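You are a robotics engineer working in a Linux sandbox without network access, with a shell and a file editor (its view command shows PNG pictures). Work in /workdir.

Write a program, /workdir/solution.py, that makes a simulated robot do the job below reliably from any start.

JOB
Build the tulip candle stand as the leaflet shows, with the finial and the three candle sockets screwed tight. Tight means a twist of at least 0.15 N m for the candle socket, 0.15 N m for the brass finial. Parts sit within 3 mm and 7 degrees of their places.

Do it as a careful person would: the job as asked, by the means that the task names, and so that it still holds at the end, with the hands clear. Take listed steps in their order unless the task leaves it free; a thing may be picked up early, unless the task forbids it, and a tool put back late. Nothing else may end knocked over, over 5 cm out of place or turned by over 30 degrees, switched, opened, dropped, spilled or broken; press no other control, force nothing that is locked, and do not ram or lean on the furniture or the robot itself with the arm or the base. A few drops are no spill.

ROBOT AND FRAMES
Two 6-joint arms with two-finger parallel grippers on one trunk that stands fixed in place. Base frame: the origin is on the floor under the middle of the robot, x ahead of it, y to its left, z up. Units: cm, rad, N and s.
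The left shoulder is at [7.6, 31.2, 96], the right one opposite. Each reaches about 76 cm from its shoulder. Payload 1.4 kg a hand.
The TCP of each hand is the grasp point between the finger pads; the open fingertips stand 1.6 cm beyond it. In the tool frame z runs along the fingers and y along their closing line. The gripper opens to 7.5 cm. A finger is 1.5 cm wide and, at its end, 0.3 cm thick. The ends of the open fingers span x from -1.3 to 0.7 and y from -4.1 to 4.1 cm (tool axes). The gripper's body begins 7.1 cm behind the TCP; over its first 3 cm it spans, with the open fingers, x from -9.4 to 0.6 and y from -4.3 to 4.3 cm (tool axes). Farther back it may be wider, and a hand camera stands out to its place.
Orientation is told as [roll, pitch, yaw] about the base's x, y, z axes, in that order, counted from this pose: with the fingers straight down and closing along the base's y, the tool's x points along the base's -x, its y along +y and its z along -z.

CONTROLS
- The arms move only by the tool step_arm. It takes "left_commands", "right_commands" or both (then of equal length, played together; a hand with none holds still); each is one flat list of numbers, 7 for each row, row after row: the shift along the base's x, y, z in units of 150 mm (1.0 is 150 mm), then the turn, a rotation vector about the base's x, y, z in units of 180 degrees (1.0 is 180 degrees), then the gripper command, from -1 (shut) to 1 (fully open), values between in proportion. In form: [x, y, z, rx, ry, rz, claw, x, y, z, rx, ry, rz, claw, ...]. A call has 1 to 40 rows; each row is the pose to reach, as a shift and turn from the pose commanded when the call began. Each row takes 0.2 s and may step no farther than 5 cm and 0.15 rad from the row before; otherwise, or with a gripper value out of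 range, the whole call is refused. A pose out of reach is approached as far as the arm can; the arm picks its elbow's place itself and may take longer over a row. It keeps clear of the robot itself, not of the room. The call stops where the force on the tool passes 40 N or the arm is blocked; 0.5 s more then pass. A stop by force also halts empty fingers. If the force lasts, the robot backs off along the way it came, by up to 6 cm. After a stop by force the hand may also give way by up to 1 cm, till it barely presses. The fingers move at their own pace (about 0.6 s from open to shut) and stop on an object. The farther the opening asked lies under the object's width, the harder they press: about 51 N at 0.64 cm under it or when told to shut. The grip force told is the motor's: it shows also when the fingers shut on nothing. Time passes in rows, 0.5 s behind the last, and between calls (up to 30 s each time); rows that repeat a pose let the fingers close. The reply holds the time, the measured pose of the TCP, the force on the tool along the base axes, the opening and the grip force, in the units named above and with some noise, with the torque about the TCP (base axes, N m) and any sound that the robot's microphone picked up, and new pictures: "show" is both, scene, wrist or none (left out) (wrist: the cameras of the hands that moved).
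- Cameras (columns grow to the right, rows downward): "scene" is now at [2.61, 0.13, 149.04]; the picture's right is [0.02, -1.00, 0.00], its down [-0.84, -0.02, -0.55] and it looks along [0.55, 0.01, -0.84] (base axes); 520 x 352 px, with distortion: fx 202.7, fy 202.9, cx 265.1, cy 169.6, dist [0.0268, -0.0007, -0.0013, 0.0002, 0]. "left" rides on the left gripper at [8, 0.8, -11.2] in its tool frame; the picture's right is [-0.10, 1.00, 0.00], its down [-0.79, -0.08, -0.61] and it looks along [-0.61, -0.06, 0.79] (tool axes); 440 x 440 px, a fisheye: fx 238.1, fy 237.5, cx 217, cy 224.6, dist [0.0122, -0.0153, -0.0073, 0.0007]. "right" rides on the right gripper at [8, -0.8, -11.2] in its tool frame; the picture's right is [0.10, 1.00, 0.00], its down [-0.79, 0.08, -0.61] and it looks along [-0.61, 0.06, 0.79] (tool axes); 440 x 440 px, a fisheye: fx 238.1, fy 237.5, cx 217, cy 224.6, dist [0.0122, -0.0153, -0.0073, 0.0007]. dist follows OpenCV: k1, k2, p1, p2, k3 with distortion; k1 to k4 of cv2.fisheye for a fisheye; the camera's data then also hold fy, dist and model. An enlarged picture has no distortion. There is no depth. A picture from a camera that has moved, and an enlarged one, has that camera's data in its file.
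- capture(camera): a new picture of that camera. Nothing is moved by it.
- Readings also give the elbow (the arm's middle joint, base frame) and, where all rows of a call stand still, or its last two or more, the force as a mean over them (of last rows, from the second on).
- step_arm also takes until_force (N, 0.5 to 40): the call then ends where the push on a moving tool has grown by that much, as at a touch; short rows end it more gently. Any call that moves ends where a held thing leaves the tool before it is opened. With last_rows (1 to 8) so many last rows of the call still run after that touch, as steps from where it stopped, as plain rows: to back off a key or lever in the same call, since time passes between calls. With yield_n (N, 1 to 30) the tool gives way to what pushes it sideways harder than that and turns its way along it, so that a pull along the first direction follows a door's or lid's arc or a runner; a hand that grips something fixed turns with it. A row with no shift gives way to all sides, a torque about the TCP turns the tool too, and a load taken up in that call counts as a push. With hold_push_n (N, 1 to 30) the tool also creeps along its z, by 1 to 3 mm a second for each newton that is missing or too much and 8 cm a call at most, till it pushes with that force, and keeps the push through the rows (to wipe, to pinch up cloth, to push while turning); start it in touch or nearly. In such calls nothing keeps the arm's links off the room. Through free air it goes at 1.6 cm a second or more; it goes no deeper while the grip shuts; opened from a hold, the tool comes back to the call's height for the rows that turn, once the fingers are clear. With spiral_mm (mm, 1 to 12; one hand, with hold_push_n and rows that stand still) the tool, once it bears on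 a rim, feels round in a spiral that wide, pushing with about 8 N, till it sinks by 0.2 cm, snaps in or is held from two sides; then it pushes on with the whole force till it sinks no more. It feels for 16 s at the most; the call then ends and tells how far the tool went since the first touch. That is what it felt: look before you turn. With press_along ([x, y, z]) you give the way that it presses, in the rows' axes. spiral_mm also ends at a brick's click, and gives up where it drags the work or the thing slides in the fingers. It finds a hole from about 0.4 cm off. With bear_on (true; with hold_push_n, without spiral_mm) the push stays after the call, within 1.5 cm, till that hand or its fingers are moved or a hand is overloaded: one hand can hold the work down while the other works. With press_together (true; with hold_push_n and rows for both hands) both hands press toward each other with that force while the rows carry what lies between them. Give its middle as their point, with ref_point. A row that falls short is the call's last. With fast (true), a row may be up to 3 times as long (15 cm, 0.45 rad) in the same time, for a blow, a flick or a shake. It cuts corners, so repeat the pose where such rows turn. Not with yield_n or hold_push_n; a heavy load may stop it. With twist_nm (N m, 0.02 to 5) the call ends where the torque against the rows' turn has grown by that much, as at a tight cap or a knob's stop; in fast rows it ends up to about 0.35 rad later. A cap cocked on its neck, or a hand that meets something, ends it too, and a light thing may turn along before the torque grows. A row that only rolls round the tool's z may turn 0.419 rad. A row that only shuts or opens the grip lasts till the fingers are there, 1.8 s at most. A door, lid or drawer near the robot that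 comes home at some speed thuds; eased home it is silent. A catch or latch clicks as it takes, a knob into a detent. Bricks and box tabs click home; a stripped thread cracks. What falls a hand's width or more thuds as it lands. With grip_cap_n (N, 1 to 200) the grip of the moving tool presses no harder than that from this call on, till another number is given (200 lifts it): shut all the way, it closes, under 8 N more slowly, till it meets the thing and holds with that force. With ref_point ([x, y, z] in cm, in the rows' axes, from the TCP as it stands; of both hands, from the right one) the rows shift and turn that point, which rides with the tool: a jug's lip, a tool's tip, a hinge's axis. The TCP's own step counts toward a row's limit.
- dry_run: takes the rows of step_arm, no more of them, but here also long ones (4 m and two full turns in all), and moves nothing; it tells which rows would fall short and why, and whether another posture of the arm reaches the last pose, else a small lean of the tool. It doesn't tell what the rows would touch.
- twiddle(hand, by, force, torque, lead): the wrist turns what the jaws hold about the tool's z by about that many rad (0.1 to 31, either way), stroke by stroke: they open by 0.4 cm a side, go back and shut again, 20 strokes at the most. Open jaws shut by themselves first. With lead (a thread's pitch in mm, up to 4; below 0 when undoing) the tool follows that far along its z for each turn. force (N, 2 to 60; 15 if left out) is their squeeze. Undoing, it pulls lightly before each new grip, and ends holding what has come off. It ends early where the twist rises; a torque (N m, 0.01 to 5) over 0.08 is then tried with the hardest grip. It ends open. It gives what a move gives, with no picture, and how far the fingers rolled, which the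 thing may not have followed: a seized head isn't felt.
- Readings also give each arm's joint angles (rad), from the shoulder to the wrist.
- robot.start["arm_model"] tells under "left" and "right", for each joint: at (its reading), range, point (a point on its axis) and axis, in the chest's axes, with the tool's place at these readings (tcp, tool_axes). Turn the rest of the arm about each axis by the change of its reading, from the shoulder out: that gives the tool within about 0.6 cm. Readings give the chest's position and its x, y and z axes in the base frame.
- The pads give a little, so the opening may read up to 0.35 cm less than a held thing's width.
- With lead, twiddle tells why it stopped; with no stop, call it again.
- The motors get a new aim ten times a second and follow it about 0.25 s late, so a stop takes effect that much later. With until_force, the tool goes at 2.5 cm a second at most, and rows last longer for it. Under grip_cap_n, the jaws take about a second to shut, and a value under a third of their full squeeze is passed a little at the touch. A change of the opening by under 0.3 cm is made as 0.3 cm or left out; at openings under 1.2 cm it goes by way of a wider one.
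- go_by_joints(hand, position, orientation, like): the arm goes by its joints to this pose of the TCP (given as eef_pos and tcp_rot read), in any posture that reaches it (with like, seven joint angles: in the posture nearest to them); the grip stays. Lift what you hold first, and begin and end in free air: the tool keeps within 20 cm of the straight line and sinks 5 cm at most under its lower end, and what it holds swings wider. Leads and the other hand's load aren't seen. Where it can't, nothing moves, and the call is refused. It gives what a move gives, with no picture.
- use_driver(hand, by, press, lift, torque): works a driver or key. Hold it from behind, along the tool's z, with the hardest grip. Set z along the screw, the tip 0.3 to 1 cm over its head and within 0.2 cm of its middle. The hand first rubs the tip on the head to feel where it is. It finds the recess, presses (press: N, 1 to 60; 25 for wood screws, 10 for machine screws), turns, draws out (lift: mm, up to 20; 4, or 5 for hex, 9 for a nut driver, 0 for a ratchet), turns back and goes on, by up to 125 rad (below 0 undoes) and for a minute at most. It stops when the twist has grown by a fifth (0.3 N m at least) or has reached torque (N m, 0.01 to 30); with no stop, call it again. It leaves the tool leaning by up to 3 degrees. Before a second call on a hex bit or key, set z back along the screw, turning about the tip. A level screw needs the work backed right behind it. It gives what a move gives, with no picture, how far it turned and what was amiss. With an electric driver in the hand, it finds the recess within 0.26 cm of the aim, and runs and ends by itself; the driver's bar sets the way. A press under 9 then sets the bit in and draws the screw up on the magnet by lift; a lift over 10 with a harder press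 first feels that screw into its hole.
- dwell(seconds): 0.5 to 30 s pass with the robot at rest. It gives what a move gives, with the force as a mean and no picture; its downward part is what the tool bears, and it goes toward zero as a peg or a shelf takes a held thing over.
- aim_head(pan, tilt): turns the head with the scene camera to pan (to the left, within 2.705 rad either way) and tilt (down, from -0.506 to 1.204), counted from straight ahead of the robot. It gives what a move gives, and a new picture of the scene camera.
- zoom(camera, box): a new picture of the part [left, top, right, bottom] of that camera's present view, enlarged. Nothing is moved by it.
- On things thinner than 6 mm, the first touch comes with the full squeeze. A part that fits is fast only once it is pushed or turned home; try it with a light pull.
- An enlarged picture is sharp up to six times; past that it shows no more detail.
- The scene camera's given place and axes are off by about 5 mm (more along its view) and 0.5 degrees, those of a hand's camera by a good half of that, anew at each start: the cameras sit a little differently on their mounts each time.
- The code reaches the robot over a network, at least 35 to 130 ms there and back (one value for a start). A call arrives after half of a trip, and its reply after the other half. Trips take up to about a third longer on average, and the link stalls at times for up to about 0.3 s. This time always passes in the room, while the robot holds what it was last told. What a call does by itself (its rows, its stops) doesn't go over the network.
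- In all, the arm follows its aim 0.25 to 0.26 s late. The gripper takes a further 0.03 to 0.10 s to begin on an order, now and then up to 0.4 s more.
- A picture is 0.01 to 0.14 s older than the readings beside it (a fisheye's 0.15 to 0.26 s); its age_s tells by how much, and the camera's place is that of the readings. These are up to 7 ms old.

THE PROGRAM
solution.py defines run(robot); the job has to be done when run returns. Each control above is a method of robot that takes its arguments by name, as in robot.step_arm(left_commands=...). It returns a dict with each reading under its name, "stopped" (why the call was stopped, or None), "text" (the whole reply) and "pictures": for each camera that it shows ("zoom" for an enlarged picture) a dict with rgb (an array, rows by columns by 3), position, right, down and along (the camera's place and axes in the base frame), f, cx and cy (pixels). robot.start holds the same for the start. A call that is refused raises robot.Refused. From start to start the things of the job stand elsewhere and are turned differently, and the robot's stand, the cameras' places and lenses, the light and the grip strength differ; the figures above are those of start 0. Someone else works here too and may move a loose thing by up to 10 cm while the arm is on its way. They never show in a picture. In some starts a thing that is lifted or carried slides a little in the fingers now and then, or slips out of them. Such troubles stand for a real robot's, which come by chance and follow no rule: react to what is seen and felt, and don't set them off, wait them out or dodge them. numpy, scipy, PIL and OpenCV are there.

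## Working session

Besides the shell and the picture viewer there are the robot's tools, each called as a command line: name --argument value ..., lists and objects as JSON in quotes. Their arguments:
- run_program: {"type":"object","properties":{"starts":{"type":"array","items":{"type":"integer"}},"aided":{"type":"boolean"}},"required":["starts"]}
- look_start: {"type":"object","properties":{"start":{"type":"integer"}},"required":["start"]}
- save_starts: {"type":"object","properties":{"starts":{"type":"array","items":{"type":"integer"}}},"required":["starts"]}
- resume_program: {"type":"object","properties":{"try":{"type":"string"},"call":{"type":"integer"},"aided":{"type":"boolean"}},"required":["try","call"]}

Start 0 reads:
clock: 0.0
left_eef_pos: [25.05, 48.01, 100.37]
left_tcp_rot: [0.007, -0.005, 0.003]
left_force: [0.5, 0.3, 0.8]
left_wrist_torque: [-0.03, -0.01, -0.01]
left_grip_width: 7.49
left_finger_force: 0.2
left_joint angles: [-0.654, 0.086, 0.0, 1.641, 1.407, 1.573, -0.651]
left_elbow: [9.42, 32.6, 122.31]
right_eef_pos: [27.66, -44.6, 102.48]
right_tcp_rot: [-0.016, -0.004, -0.005]
right_force: [-0.5, 0.3, -0.1]
right_wrist_torque: [-0.02, -0.04, -0.01]
right_grip_width: 7.49
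right_finger_force: 0.0
right_joint angles: [-0.503, 0.105, 0.0, 1.536, 1.491, 1.583, -0.497]
right_elbow: [10.2, -32.29, 122.3]
chest position: [0.01, 0.01, 96.01]
chest axes: [[1.0, -0.0004, 0.0], [0.0004, 1.0, 0.0], [0.0, 0.0, 1.0]]
head pan, tilt: [0.019, 0.991]
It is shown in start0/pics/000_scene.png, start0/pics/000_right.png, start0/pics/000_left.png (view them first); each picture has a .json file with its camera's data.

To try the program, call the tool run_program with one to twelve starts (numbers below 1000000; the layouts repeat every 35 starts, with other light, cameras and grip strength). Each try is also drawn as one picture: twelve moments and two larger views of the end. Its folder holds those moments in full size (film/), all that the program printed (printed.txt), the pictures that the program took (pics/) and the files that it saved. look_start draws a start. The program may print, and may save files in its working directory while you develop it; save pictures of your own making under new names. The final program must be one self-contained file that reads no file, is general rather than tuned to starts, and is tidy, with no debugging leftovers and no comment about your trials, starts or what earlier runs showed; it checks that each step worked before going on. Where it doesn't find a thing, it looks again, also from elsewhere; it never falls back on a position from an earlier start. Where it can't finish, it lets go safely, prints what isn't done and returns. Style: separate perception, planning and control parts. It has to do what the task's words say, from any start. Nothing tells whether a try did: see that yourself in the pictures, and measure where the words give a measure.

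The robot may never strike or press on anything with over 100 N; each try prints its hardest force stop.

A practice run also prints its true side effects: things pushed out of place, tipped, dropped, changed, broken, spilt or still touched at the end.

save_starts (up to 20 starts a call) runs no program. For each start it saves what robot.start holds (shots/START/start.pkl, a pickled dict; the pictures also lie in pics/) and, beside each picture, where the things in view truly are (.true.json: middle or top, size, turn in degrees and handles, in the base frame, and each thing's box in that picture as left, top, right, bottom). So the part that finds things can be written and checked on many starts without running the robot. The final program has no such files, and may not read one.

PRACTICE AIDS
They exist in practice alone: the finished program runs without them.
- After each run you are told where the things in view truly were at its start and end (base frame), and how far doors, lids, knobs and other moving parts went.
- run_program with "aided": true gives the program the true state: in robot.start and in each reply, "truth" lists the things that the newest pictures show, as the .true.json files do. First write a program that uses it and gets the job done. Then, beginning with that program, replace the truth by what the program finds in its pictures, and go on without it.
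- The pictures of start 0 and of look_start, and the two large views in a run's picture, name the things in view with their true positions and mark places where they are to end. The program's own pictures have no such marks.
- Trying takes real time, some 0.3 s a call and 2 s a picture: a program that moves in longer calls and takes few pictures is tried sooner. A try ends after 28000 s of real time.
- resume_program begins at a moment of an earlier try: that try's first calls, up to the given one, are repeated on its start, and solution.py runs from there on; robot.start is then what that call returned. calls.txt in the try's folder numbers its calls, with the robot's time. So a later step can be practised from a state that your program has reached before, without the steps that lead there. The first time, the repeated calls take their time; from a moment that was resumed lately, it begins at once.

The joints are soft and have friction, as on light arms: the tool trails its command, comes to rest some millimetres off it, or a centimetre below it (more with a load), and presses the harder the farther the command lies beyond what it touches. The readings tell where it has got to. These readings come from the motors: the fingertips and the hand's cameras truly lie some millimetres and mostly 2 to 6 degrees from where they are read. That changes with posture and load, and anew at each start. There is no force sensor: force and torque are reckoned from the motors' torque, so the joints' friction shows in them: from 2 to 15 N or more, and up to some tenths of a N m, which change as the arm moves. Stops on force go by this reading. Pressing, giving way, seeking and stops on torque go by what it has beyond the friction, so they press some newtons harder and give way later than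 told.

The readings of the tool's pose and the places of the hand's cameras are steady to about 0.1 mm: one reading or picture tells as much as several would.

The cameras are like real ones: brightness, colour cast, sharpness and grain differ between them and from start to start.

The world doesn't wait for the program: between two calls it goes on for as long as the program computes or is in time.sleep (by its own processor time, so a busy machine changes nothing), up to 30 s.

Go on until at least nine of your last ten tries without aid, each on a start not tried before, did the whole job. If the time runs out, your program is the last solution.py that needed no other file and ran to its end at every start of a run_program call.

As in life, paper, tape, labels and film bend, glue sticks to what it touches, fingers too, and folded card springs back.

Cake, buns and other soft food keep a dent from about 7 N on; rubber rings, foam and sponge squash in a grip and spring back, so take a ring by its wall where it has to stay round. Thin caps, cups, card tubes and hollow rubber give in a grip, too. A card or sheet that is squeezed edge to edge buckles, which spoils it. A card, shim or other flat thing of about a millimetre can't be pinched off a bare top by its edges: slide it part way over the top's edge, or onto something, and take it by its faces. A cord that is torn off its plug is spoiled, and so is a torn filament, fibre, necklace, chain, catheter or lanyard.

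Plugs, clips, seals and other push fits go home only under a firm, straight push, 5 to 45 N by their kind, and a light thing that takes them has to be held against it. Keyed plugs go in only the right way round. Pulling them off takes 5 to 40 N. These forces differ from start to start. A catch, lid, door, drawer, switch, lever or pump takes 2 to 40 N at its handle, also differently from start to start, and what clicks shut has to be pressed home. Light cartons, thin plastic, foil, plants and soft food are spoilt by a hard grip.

```bash
cd /workdir; ls -laR . | head -50; for f in start0/pics/*.json; do echo $f; cat $f; echo; done; nproc; free -g; python3 -V; pip list 2>/dev/null
```

```text
.:
total 16
drwxr-xr-x  4 agent agent 4096 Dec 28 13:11 .
drwxr-xr-x 22 root  root  4096 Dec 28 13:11 ..
drwxr-xr-x  2 agent agent 4096 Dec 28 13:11 pics
drwxr-xr-x  3 agent agent 4096 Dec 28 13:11 start0

./pics:
total 8
drwxr-xr-x 2 agent agent 4096 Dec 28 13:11 .
drwxr-xr-x 4 agent agent 4096 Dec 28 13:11 ..

./start0:
total 12
drwxr-xr-x 3 agent agent 4096 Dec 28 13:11 .
drwxr-xr-x 4 agent agent 4096 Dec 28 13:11 ..
drwxr-xr-x 2 agent agent 4096 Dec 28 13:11 pics

./start0/pics:
total 980
drwxr-xr-x 2 agent agent   4096 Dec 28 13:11 .
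drwxr-xr-x 3 agent agent   4096 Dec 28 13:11 ..
-rw-r--r-- 1 agent agent    273 Jan  1  1970 000_left.json
-rw-r--r-- 1 agent agent 313673 Jan  1  1970 000_left.png
-rw-r--r-- 1 agent agent    274 Jan  1  1970 000_right.json
-rw-r--r-- 1 agent agent 349484 Jan  1  1970 000_right.png
-rw-r--r-- 1 agent agent    273 Jan  1  1970 000_scene.json
-rw-r--r-- 1 agent agent 313724 Jan  1  1970 000_scene.png
start0/pics/000_left.json
{"position": [16.96, 48.81, 111.51], "right": [0.0938, 0.9956, 0.006], "down": [0.7849, -0.0777, 0.6147], "along": [0.6125, -0.0529, -0.7887], "f": 238.1, "cx": 217.0, "cy": 224.6, "fy": 237.5, "dist": [0.0122, -0.0153, -0.0073, 0.0007], "model": "fisheye", "age_s": 0.193}
start0/pics/000_right.json
{"position": [19.7, -45.15, 113.56], "right": [-0.0914, 0.9957, -0.0173], "down": [0.7857, 0.0827, 0.6131], "along": [0.6118, 0.0425, -0.7898], "f": 238.1, "cx": 217.0, "cy": 224.6, "fy": 237.5, "dist": [0.0122, -0.0153, -0.0073, 0.0007], "model": "fisheye", "age_s": 0.182}
start0/pics/000_scene.json
{"position": [2.61, 0.13, 149.04], "right": [0.0186, -0.9998, 0.0], "down": [-0.8368, -0.0155, -0.5473], "along": [0.5472, 0.0102, -0.8369], "f": 202.7, "cx": 265.1, "cy": 169.6, "fy": 202.9, "dist": [0.0268, -0.0007, -0.0013, 0.0002, 0], "model": "radial", "age_s": 0.033}
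2
               total        used        free      shared  buff/cache   available
Mem:               3           0           3           0           0           3
Swap:              0           0           0
Python 3.13.15
```

View /workdir/start0/pics/000_scene.png

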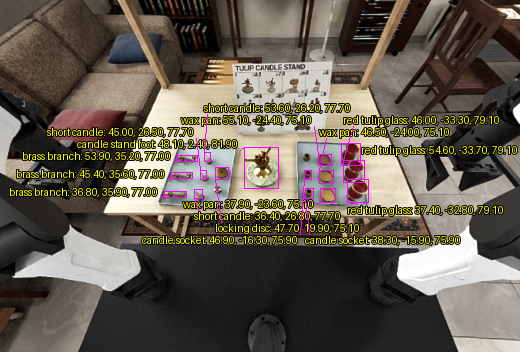

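View /workdir/start0/pics/000_right.png

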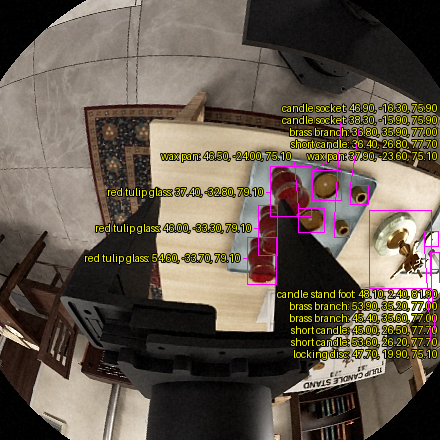

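View /workdir/start0/pics/000_left.png

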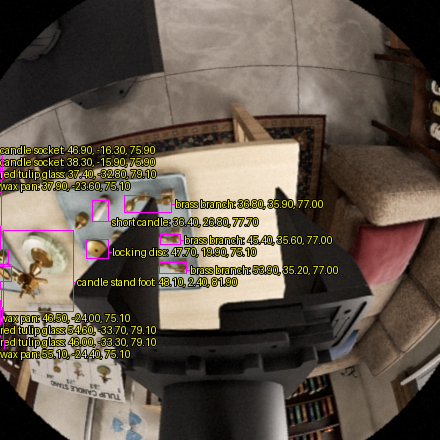

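save_starts --starts '[0,1,2,3,4,5,6,7,8,9,10,11,12,13,14,15,16,17,18,19]'

```text
shots/0: start.pkl, pics/000_scene.true.json, pics/000_right.true.json, pics/000_left.true.json
shots/1: start.pkl, pics/000_scene.true.json, pics/000_right.true.json, pics/000_left.true.json
shots/2: start.pkl, pics/000_scene.true.json, pics/000_right.true.json, pics/000_left.true.json
shots/3: start.pkl, pics/000_scene.true.json, pics/000_right.true.json, pics/000_left.true.json
shots/4: start.pkl, pics/000_scene.true.json, pics/000_right.true.json, pics/000_left.true.json
shots/5: start.pkl, pics/000_scene.true.json, pics/000_right.true.json, pics/000_left.true.json
shots/6: start.pkl, pics/000_scene.true.json, pics/000_right.true.json, pics/000_left.true.json
shots/7: start.pkl, pics/000_scene.true.json, pics/000_right.true.json, pics/000_left.true.json
shots/8: start.pkl, pics/000_scene.true.json, pics/000_right.true.json, pics/000_left.true.json
shots/9: start.pkl, pics/000_scene.true.json, pics/000_right.true.json, pics/000_left.true.json
shots/10: start.pkl, pics/000_scene.true.json, pics/000_right.true.json, pics/000_left.true.json
shots/11: start.pkl, pics/000_scene.true.json, pics/000_right.true.json, pics/000_left.true.json
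shots/12: start.pkl, pics/000_scene.true.json, pics/000_right.true.json, pics/000_left.true.json
shots/13: start.pkl, pics/000_scene.true.json, pics/000_right.true.json, pics/000_left.true.json
shots/14: start.pkl, pics/000_scene.true.json, pics/000_right.true.json, pics/000_left.true.json
shots/15: start.pkl, pics/000_scene.true.json, pics/000_right.true.json, pics/000_left.true.json
shots/16: start.pkl, pics/000_scene.true.json, pics/000_right.true.json, pics/000_left.true.json
shots/17: start.pkl, pics/000_scene.true.json, pics/000_right.true.json, pics/000_left.true.json
shots/18: start.pkl, pics/000_scene.true.json, pics/000_right.true.json, pics/000_left.true.json
shots/19: start.pkl, pics/000_scene.true.json, pics/000_right.true.json, pics/000_left.true.json
```

```bash
cd /workdir; cat > solution.py <<'EOF'
import numpy as np, pickle
from PIL import Image
def run(robot):
    s = robot.start
    print({k:(v if k not in ('pictures',) else None) for k,v in s.items()})
    boxes = [(230,55,340,135),(230,58,285,100),(280,58,335,100),(230,92,285,134),(280,92,335,134),(155,135,245,210),(230,135,300,200),(290,135,380,210)]
    for i,b in enumerate(boxes):
        r = robot.zoom(camera='scene', box=list(b))
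        p = r['pictures']['zoom']
        print({k:v for k,v in p.items() if k!='rgb'}, p['rgb'].shape)
        print(r['text'])
        Image.fromarray(p['rgb']).save(f'z{i}.png')
EOF
```

```text
(no output)
```

run_program --starts '[0]' --aided true

```text
start 0: the program ran to its end; ended at 2 s after 8 calls; force stops 0; side effects: none; picture: runs/002_start0/film.png
truly, at the start (base frame, cm): candle stand foot middle [48.1, 2.4, 81.9], turned -118.0 degrees; wax pan middle [37.9, -23.6, 75.1], turned -93.0 degrees; short candle middle [36.4, 26.8, 77.7], turned -92.0 degrees; red tulip glass middle [37.4, -32.8, 79.1], turned -93.0 degrees; brass branch middle [53.9, 35.2, 77.0], turned -92.0 degrees; brass branch middle [45.4, 35.6, 77.0], turned -92.0 degrees; wax pan middle [46.5, -24.0, 75.1], turned -93.0 degrees; short candle middle [45.0, 26.5, 77.7], turned -92.0 degrees; red tulip glass middle [54.6, -33.7, 79.1], turned -93.0 degrees; red tulip glass middle [46.0, -33.3, 79.1], turned -93.0 degrees; wax pan middle [55.1, -24.4, 75.1], turned -93.0 degrees; short candle middle [53.6, 26.2, 77.7], turned -92.0 degrees; brass branch middle [36.8, 35.9, 77.0], turned -92.0 degrees; locking disc middle [47.7, 19.9, 75.1], turned -92.0 degrees; candle socket middle [38.3, -15.9, 75.9], turned -93.0 degrees; candle socket middle [46.9, -16.3, 75.9], turned -93.0 degrees
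truly, at the end (base frame, cm): candle stand foot middle [48.1, 2.4, 81.9], turned -118.0 degrees; wax pan middle [37.9, -23.6, 75.1], turned -93.0 degrees; short candle middle [36.4, 26.8, 77.7], turned -92.0 degrees; red tulip glass middle [37.4, -32.8, 79.1], turned -93.0 degrees; brass branch middle [53.9, 35.2, 77.0], turned -92.0 degrees; brass branch middle [45.4, 35.6, 77.0], turned -92.0 degrees; wax pan middle [46.5, -24.0, 75.1], turned -93.0 degrees; short candle middle [45.0, 26.5, 77.7], turned -92.0 degrees; red tulip glass middle [54.6, -33.7, 79.1], turned -93.0 degrees; red tulip glass middle [46.0, -33.3, 79.1], turned -93.0 degrees; wax pan middle [55.1, -24.4, 75.1], turned -93.0 degrees; short candle middle [53.6, 26.2, 77.7], turned -92.0 degrees; brass branch middle [36.8, 35.9, 77.0], turned -92.0 degrees; locking disc middle [47.7, 19.9, 75.1], turned -92.0 degrees; candle socket middle [38.3, -15.9, 75.9], turned -93.0 degrees; candle socket middle [46.9, -16.3, 75.9], turned -93.0 degrees
.9999, -0.0163], [0.0033, -0.0163, -0.9999]]}}}
{'position': array([2.6100e+00, 1.4000e-01, 1.4904e+02]), 'right': array([ 0.019 , -0.9998,  0.    ]), 'down': array([-0.8368, -0.0159, -0.5473]), 'along': array([ 0.5472,  0.0104, -0.8369]), 'f': 907.4, 'cx': 171.5, 'cy': 506.7, 'age_s': 0.033} (353, 520, 3)
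4.48 times; it has an f, cx and cy of its own
{'position': array([2.6100e+00, 1.3000e-01, 1.4904e+02]), 'right': array([ 0.019 , -0.9998,  0.    ]), 'down': array([-0.8368, -0.0159, -0.5473]), 'along': array([ 0.5472,  0.0104, -0.8369]), 'f': 1739.0, 'cx': 324.6, 'cy': 946.7, 'age_s': 0.031} (353, 520, 3)
8.58 times; it has an f, cx and cy of its own
{'position': array([2.6100e+00, 1.3000e-01, 1.4904e+02]), 'right': array([ 0.019 , -0.9998,  0.    ]), 'down': array([-0.8368, -0.0159, -0.5473]), 'along': array([ 0.5472,  0.0104, -0.8369]), 'f': 1728.7, 'cx': -98.8, 'cy': 941.0, 'age_s': 0.035} (353, 520, 3)
8.53 times; it has an f, cx and cy of its own
{'position': array([2.6100e+00, 1.3000e-01, 1.4904e+02]), 'right': array([ 0.019 , -0.9998,  0.    ]), 'down': array([-0.8368, -0.0159, -0.5473]), 'along': array([ 0.5472,  0.0104, -0.8369]), 'f': 1721.9, 'cx': 324.3, 'cy': 654.6, 'age_s': 0.05} (353, 520, 3)
8.49 times; it has an f, cx and cy of its own
{'position': array([2.6100e+00, 1.3000e-01, 1.4904e+02]), 'right': array([ 0.019 , -0.9998,  0.    ]), 'down': array([-0.8368, -0.0159, -0.5473]), 'along': array([ 0.5472,  0.0104, -0.8369]), 'f': 1715.1, 'cx': -97.4, 'cy': 652.0, 'age_s': 0.041} (353, 520, 3)
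8.46 times; it has an f, cx and cy of its own
{'position': array([2.6100e+00, 1.3000e-01, 1.4904e+02]), 'right': array([ 0.019 , -0.9998,  0.    ]), 'down': array([-0.8368, -0.0159, -0.5473]), 'along': array([ 0.5472,  0.0104, -0.8369]), 'f': 956.1, 'cx': 565.0, 'cy': 162.7, 'age_s': 0.056} (353, 520, 3)
4.72 times; it has an f, cx and cy of its own
{'position': array([2.6100e+00, 1.3000e-01, 1.4904e+02]), 'right': array([ 0.019 , -0.9998,  0.    ]), 'down': array([-0.8368, -0.0159, -0.5473]), 'along': array([ 0.5472,  0.0104, -0.8369]), 'f': 1103.6, 'cx': 260.5, 'cy': 187.8, 'age_s': 0.027} (353, 520, 3)
5.44 times; it has an f, cx and cy of its own
{'position': array([2.6100e+00, 1.3000e-01, 1.4904e+02]), 'right': array([ 0.019 , -0.9998,  0.    ]), 'down': array([-0.8368, -0.0159, -0.5473]), 'along': array([ 0.5472,  0.0104, -0.8369]), 'f': 956.1, 'cx': -67.3, 'cy': 162.7, 'age_s': 0.042} (353, 520, 3)
4.72 times; it has an f, cx and cy of its own
```

```bash
cd /workdir; ls -R runs | head -50; cat runs/002_start0/printed.txt | head -c 9000; echo; cat shots/0/pics/000_scene.true.json
```

```text
runs:
002_start0

runs/002_start0:
calls.txt
film
film.png
pics
printed.txt
solution.py
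z0.png
z1.png
z2.png
z3.png
z4.png
z5.png
z6.png
z7.png

runs/002_start0/film:
00_0s.png
01_0s.png
02_0s.png
03_0s.png
04_0s.png
05_0s.png
06_2s.png
07_2s.png
08_2s.png
09_2s.png
10_2s.png
11_2s.png

runs/002_start0/pics:
000_left.json
000_left.png
000_right.json
000_right.png
000_scene.json
000_scene.png
001_zoom.json
001_zoom.png
002_zoom.json
002_zoom.png
003_zoom.json
003_zoom.png
004_zoom.json
004_zoom.png
005_zoom.json
005_zoom.png
{'stopped': None, 'text': 'clock: 0.0\nleft_eef_pos: [25.05, 48.01, 100.37]\nleft_tcp_rot: [0.007, -0.005, 0.003]\nleft_force: [0.5, 0.3, 0.8]\nleft_wrist_torque: [-0.03, -0.01, -0.01]\nleft_grip_width: 7.49\nleft_finger_force: 0.2\nleft_joint angles: [-0.654, 0.086, 0.0, 1.641, 1.407, 1.573, -0.651]\nleft_elbow: [9.42, 32.6, 122.31]\nright_eef_pos: [27.66, -44.6, 102.48]\nright_tcp_rot: [-0.016, -0.004, -0.005]\nright_force: [-0.5, 0.3, -0.1]\nright_wrist_torque: [-0.02, -0.04, -0.01]\nright_grip_width: 7.49\nright_finger_force: 0.0\nright_joint angles: [-0.503, 0.105, 0.0, 1.536, 1.491, 1.583, -0.497]\nright_elbow: [10.2, -32.29, 122.3]\nchest position: [0.01, 0.01, 96.01]\nchest axes: [[1.0, -0.0004, 0.0], [0.0004, 1.0, 0.0], [0.0, 0.0, 1.0]]\nhead pan, tilt: [0.019, 0.991]', 'clock': 0.0, 'left_eef_pos': [25.05, 48.01, 100.37], 'left_tcp_rot': [0.007, -0.005, 0.003], 'left_force': [0.5, 0.3, 0.8], 'left_wrist_torque': [-0.03, -0.01, -0.01], 'left_grip_width': 7.49, 'left_finger_force': 0.2, 'left_joint angles': [-0.654, 0.086, 0.0, 1.641, 1.407, 1.573, -0.651], 'left_elbow': [9.42, 32.6, 122.31], 'right_eef_pos': [27.66, -44.6, 102.48], 'right_tcp_rot': [-0.016, -0.004, -0.005], 'right_force': [-0.5, 0.3, -0.1], 'right_wrist_torque': [-0.02, -0.04, -0.01], 'right_grip_width': 7.49, 'right_finger_force': 0.0, 'right_joint angles': [-0.503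, 0.105, 0.0, 1.536, 1.491, 1.583, -0.497], 'right_elbow': [10.2, -32.29, 122.3], 'chest position': [0.01, 0.01, 96.01], 'chest axes': [[1.0, -0.0004, 0.0], [0.0004, 1.0, 0.0], [0.0, 0.0, 1.0]], 'head pan, tilt': [0.019, 0.991], 'truth': [{'name': 'candle stand foot', 'centre': [48.1, 2.4, 81.9], 'size': [13.6, 13.8, 15.8], 'yaw': -118.0, 'tilt': 0, 'foot_top_z': [74.0, 89.8]}, {'name': 'wax pan', 'centre': [37.9, -23.6, 75.1], 'size': [5.7, 5.7, 1.0], 'yaw': -93.0, 'tilt': 0, 'foot_top_z': [74.6, 75.6]}, {'name': 'short candle', 'centre': [36.4, 26.8, 77.7], 'size': [1.4, 1.4, 6.2], 'yaw': -92.0, 'tilt': 0, 'foot_top_z': [74.6, 80.8]}, {'name': 'red tulip glass', 'centre': [37.4, -32.8, 79.1], 'size': [5.7, 5.7, 9.0], 'yaw': -93.0, 'tilt': 0, 'foot_top_z': [74.6, 83.6]}, {'name': 'brass branch', 'centre': [53.9, 35.2, 77.0], 'size': [8.1, 1.8, 4.8], 'yaw': -92.0, 'tilt': 0, 'foot_top_z': [74.6, 79.4]}, {'name': 'brass branch', 'centre': [45.4, 35.6, 77.0], 'size': [8.1, 1.8, 4.8], 'yaw': -92.0, 'tilt': 0, 'foot_top_z': [74.6, 79.4]}, {'name': 'wax pan', 'centre': [46.5, -24.0, 75.1], 'size': [5.7, 5.7, 1.0], 'yaw': -93.0, 'tilt': 0, 'foot_top_z': [74.6, 75.6]}, {'name': 'short candle', 'centre': [45.0, 26.5, 77.7], 'size': [1.4, 1.4, 6.2], 'yaw': -92.0, 'tilt': 0, 'foot_top_z': [74.6, 80.8]}, {'name': 'red tulip glass', 'centre': [54.6, -33.7, 79.1], 'size': [5.7, 5.7, 9.0], 'yaw': -93.0, 'tilt': 0, 'foot_top_z': [74.6, 83.6]}, {'name': 'red tulip glass', 'centre': [46.0, -33.3, 79.1], 'size': [5.7, 5.7, 9.0], 'yaw': -93.0, 'tilt': 0, 'foot_top_z': [74.6, 83.6]}, {'name': 'wax pan', 'centre': [55.1, -24.4, 75.1], 'size': [5.7, 5.7, 1.0], 'yaw': -93.0, 'tilt': 0, 'foot_top_z': [74.6, 75.6]}, {'name': 'short candle', 'centre': [53.6, 26.2, 77.7], 'size': [1.4, 1.4, 6.2],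 'yaw': -92.0, 'tilt': 0, 'foot_top_z': [74.6, 80.8]}, {'name': 'brass branch', 'centre': [36.8, 35.9, 77.0], 'size': [8.1, 1.8, 4.8], 'yaw': -92.0, 'tilt': 0, 'foot_top_z': [74.6, 79.4]}, {'name': 'locking disc', 'centre': [47.7, 19.9, 75.1], 'size': [5.2, 5.2, 1.1], 'yaw': -92.0, 'tilt': 0, 'foot_top_z': [74.6, 75.7]}, {'name': 'candle socket', 'centre': [38.3, -15.9, 75.9], 'size': [2.9, 2.9, 2.7], 'yaw': -93.0, 'tilt': 0, 'foot_top_z': [74.6, 77.3]}, {'name': 'candle socket', 'centre': [46.9, -16.3, 75.9], 'size': [2.9, 2.9, 2.7], 'yaw': -93.0, 'tilt': 0, 'foot_top_z': [74.6, 77.3]}], 'pictures': None, 'arm_model': {'left': {'at': [-0.6545, 0.08587, 0.0, 1.64096, 1.40726, 1.57324, -0.65031], 'range': [[-2.58309, 3.01942], [-1.53589, 2.05949], [0.0, 0.0], [0.03491, 3.05433], [-1.53589, 1.53589], [0.03491, 3.10669], [-2.05949, 2.05949]], 'point': [[6.0, 30.0, -4.09], [7.59, 31.22, 0.0], [7.59, 31.22, 0.0], [9.39, 32.59, 26.3], [29.33, 47.89, 28.42], [32.5, 50.33, 21.05], [29.38, 47.95, 17.49]], 'axis': [[0.0, 0.0, -1.0], [-0.6087, 0.7934, 0.0], [0.0, 0.0, 0.0], [-0.6087, 0.7934, 0.0], [-0.6087, 0.7934, 0.0], [0.7934, 0.6087, 0.0074], [-0.0044, -0.0064, 1.0]], 'slides': [False, False, False, False, False, False, False], 'tcp': [25.04, 48.02, 4.37], 'tool_axes': [[-1.0, -0.0041, -0.0044], [-0.0042, 1.0, 0.0064], [0.0044, 0.0064, -1.0]]}, 'right': {'at': [-0.50318, 0.10524, 0.0, 1.53589, 1.48964, 1.58354, -0.49759], 'range': [[-2.58309, 3.01942], [-1.53589, 2.05949], [0.0, 0.0], [0.03491, 3.05433], [-1.53589, 1.53589], [0.03491, 3.10669], [-2.05949, 2.05949]], 'point': [[6.0, -30.0, -4.09], [7.75, -30.96, 0.0], [7.75, -30.96, 0.0], [10.18, -32.3, 26.25], [31.96, -44.29, 30.52], [35.49, -46.23, 23.16], [32.04, -44.39, 19.59]], 'axis': [[0.0, 0.0, 1.0], [0.4822, 0.8761, 0.0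], [0.0, 0.0, 0.0], [0.4822, 0.8761, 0.0], [0.4822, 0.8761, 0.0], [-0.876, 0.4822, -0.0107], [0.0033, -0.0163, -0.9999]], 'slides': [False, False, False, False, False, False, False], 'tcp': [27.69, -44.58, 6.47], 'tool_axes': [[-1.0, 0.0055, -0.0033], [0.0056, 0.9999, -0.0163], [0.0033, -0.0163, -0.9999]]}}}
{'position': array([2.6100e+00, 1.4000e-01, 1.4904e+02]), 'right': array([ 0.019 , -0.9998,  0.    ]), 'down': array([-0.8368, -0.0159, -0.5473]), 'along': array([ 0.5472,  0.0104, -0.8369]), 'f': 907.4, 'cx': 171.5, 'cy': 506.7, 'age_s': 0.033} (353, 520, 3)
4.48 times; it has an f, cx and cy of its own
{'position': array([2.6100e+00, 1.3000e-01, 1.4904e+02]), 'right': array([ 0.019 , -0.9998,  0.    ]), 'down': array([-0.8368, -0.0159, -0.5473]), 'along': array([ 0.5472,  0.0104, -0.8369]), 'f': 1739.0, 'cx': 324.6, 'cy': 946.7, 'age_s': 0.031} (353, 520, 3)
8.58 times; it has an f, cx and cy of its own
{'position': array([2.6100e+00, 1.3000e-01, 1.4904e+02]), 'right': array([ 0.019 , -0.9998,  0.    ]), 'down': array([-0.8368, -0.0159, -0.5473]), 'along': array([ 0.5472,  0.0104, -0.8369]), 'f': 1728.7, 'cx': -98.8, 'cy': 941.0, 'age_s': 0.035} (353, 520, 3)
8.53 times; it has an f, cx and cy of its own
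{'position': array([2.6100e+00, 1.3000e-01, 1.4904e+02]), 'right': array([ 0.019 , -0.9998,  0.    ]), 'down': array([-0.8368, -0.0159, -0.5473]), 'along': array([ 0.5472,  0.0104, -0.8369]), 'f': 1721.9, 'cx': 324.3, 'cy': 654.6, 'age_s': 0.05} (353, 520, 3)
8.49 times; it has an f, cx and cy of its own
{'position': array([2.6100e+00, 1.3000e-01, 1.4904e+02]), 'right': array([ 0.019 , -0.9998,  0.    ]), 'down': array([-0.8368, -0.0159, -0.5473]), 'along': array([ 0.5472,  0.0104, -0.8369]), 'f': 1715.1, 'cx': -97.4, 'cy': 652.0, 'age_s': 0.041} (353, 520, 3)
8.46 times; it has an f, cx and cy of its own
{'position': array([2.6100e+00, 1.3000e-01, 1.4904e+02]), 'right': array([ 0.019 , -0.9998,  0.    ]), 'down': array([-0.8368, -0.0159, -0.5473]), 'along': array([ 0.5472,  0.0104, -0.8369]), 'f': 956.1, 'cx': 565.0, 'cy': 162.7, 'age_s': 0.056} (353, 520, 3)
4.72 times; it has an f, cx and cy of its own
{'position': array([2.6100e+00, 1.3000e-01, 1.4904e+02]), 'right': array([ 0.019 , -0.9998,  0.    ]), 'down': array([-0.8368, -0.0159, -0.5473]), 'along': array([ 0.5472,  0.0104, -0.8369]), 'f': 1103.6, 'cx': 260.5, 'cy': 187.8, 'age_s': 0.027} (353, 520, 3)
5.44 times; it has an f, cx and cy of its own
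{'position': array([2.6100e+00, 1.3000e-01, 1.4904e+02]), 'right': array([ 0.019 , -0.9998,  0.    ]), 'down': array([-0.8368, -0.0159, -0.5473]), 'along': array([ 0.5472,  0.0104, -0.8369]), 'f': 956.1, 'cx': -67.3, 'cy': 162.7, 'age_s': 0.042} (353, 520, 3)
4.72 times; it has an f, cx and cy of its own

{"time_s": 0.0, "things": [{"name": "candle stand foot", "centre": [48.1, 2.4, 81.9], "size": [13.6, 13.8, 15.8], "yaw": -118.0, "tilt": 0, "foot_top_z": [74.0, 89.8], "box": [244, 147, 278, 188]}, {"name": "wax pan", "centre": [37.9, -23.6, 75.1], "size": [5.7, 5.7, 1.0], "yaw": -93.0, "tilt": 0, "foot_top_z": [74.6, 75.6], "box": [320, 188, 335, 202]}, {"name": "short candle", "centre": [36.4, 26.8, 77.7], "size": [1.4, 1.4, 6.2], "yaw": -92.0, "tilt": 0, "foot_top_z": [74.6, 80.8], "box": [194, 189, 202, 198]}, {"name": "red tulip glass", "centre": [37.4, -32.8, 79.1], "size": [5.7, 5.7, 9.0], "yaw": -93.0, "tilt": 0, "foot_top_z": [74.6, 83.6], "box": [347, 179, 368, 202]}, {"name": "brass branch", "centre": [53.9, 35.2, 77.0], "size": [8.1, 1.8, 4.8], "yaw": -92.0, "tilt": 0, "foot_top_z": [74.6, 79.4], "box": [177, 155, 197, 161]}, {"name": "brass branch", "centre": [45.4, 35.6, 77.0], "size": [8.1, 1.8, 4.8], "yaw": -92.0, "tilt": 0, "foot_top_z": [74.6, 79.4], "box": [171, 172, 192, 178]}, {"name": "wax pan", "centre": [46.5, -24.0, 75.1], "size": [5.7, 5.7, 1.0], "yaw": -93.0, "tilt": 0, "foot_top_z": [74.6, 75.6], "box": [319, 170, 333, 183]}, {"name": "short candle", "centre": [45.0, 26.5, 77.7], "size": [1.4, 1.4, 6.2], "yaw": -92.0, "tilt": 0, "foot_top_z": [74.6, 80.8], "box": [200, 170, 206, 179]}, {"name": "red tulip glass", "centre": [54.6, -33.7, 79.1], "size": [5.7, 5.7, 9.0], "yaw": -93.0, "tilt": 0, "foot_top_z": [74.6, 83.6], "box": [341, 143, 360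, 165]}, {"name": "red tulip glass", "centre": [46.0, -33.3, 79.1], "size": [5.7, 5.7, 9.0], "yaw": -93.0, "tilt": 0, "foot_top_z": [74.6, 83.6], "box": [343, 160, 364, 182]}, {"name": "wax pan", "centre": [55.1, -24.4, 75.1], "size": [5.7, 5.7, 1.0], "yaw": -93.0, "tilt": 0, "foot_top_z": [74.6, 75.6], "box": [318, 154, 331, 165]}, {"name": "short candle", "centre": [53.6, 26.2, 77.7], "size": [1.4, 1.4, 6.2], "yaw": -92.0, "tilt": 0, "foot_top_z": [74.6, 80.8], "box": [204, 152, 210, 161]}, {"name": "brass branch", "centre": [36.8, 35.9, 77.0], "size": [8.1, 1.8, 4.8], "yaw": -92.0, "tilt": 0, "foot_top_z": [74.6, 79.4], "box": [164, 191, 186, 197]}, {"name": "locking disc", "centre": [47.7, 19.9, 75.1], "size": [5.2, 5.2, 1.1], "yaw": -92.0, "tilt": 0, "foot_top_z": [74.6, 75.7], "box": [215, 167, 228, 179]}, {"name": "candle socket", "centre": [38.3, -15.9, 75.9], "size": [2.9, 2.9, 2.7], "yaw": -93.0, "tilt": 0, "foot_top_z": [74.6, 77.3], "box": [305, 188, 313, 198]}, {"name": "candle socket", "centre": [46.9, -16.3, 75.9], "size": [2.9, 2.9, 2.7], "yaw": -93.0, "tilt": 0, "foot_top_z": [74.6, 77.3], "box": [304, 170, 311, 179]}]}
```

View /workdir/runs/002_start0/film.png

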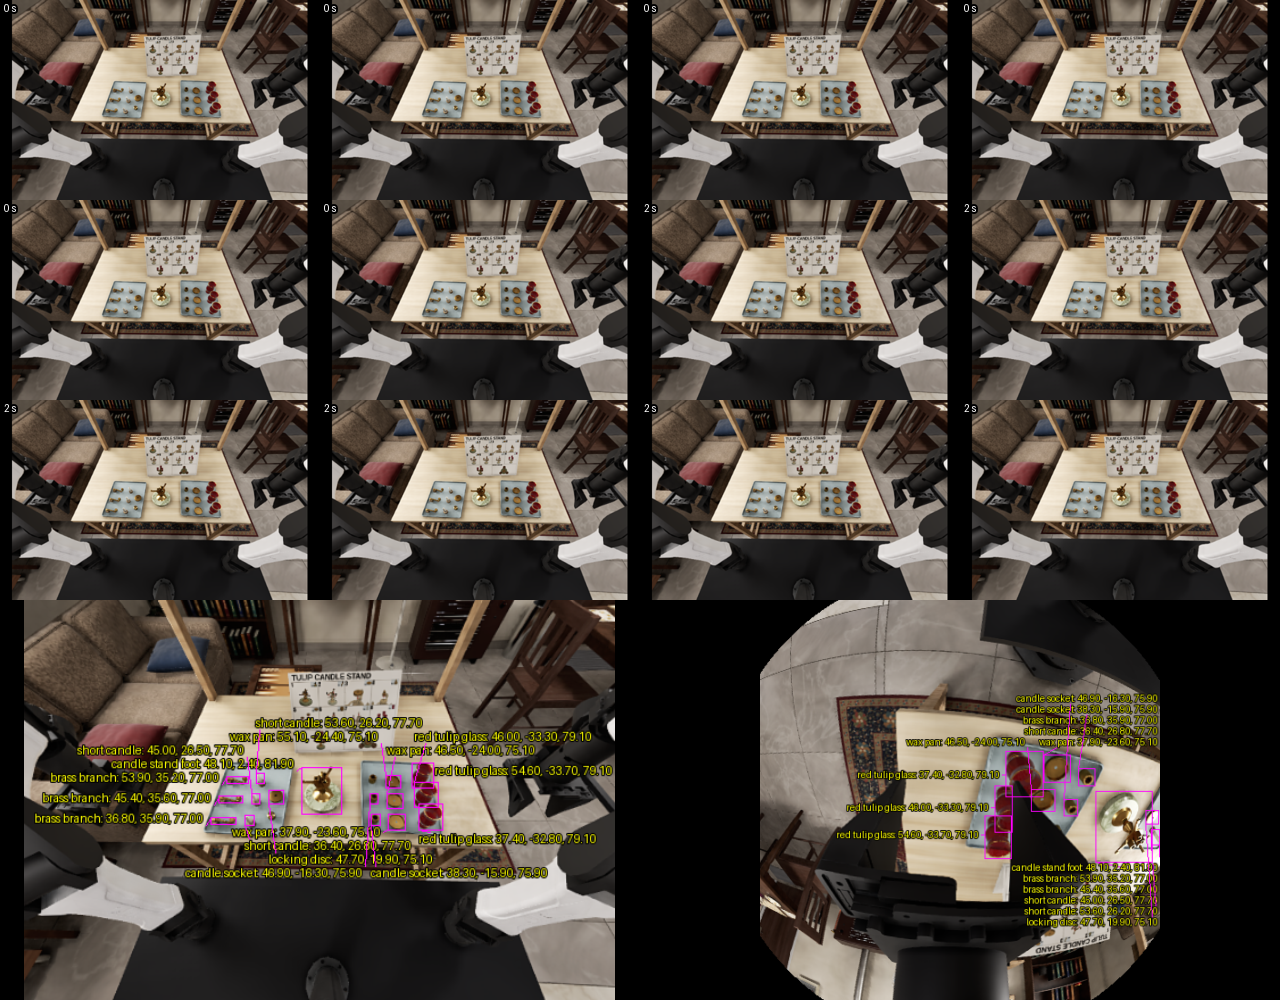

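```bash
cd /workdir; cat > mont.py <<'EOF'
import sys
from PIL import Image
# usage: mont.py out cols scale files...
out=sys.argv[1]; cols=int(sys.argv[2]); sc=float(sys.argv[3]); fs=sys.argv[4:]
ims=[Image.open(f).convert('RGB') for f in fs]
ims=[i.resize((int(i.width*sc),int(i.height*sc)),Image.LANCZOS) for i in ims]
w=max(i.width for i in ims); h=max(i.height for i in ims)
rows=(len(ims)+cols-1)//cols
M=Image.new('RGB',(w*cols,h*rows))
for k,i in enumerate(ims): M.paste(i,((k%cols)*w,(k//cols)*h))
M.save(out)
EOF
mkdir -p v; R=runs/002_start0; python3 mont.py v/a.png 2 1.5 $R/z1.png $R/z2.png $R/z3.png $R/z4.png;  python3 mont.py v/b.png 2 1.5 $R/z0.png $R/z5.png $R/z6.png $R/z7.png
```

```text
(no output)
```

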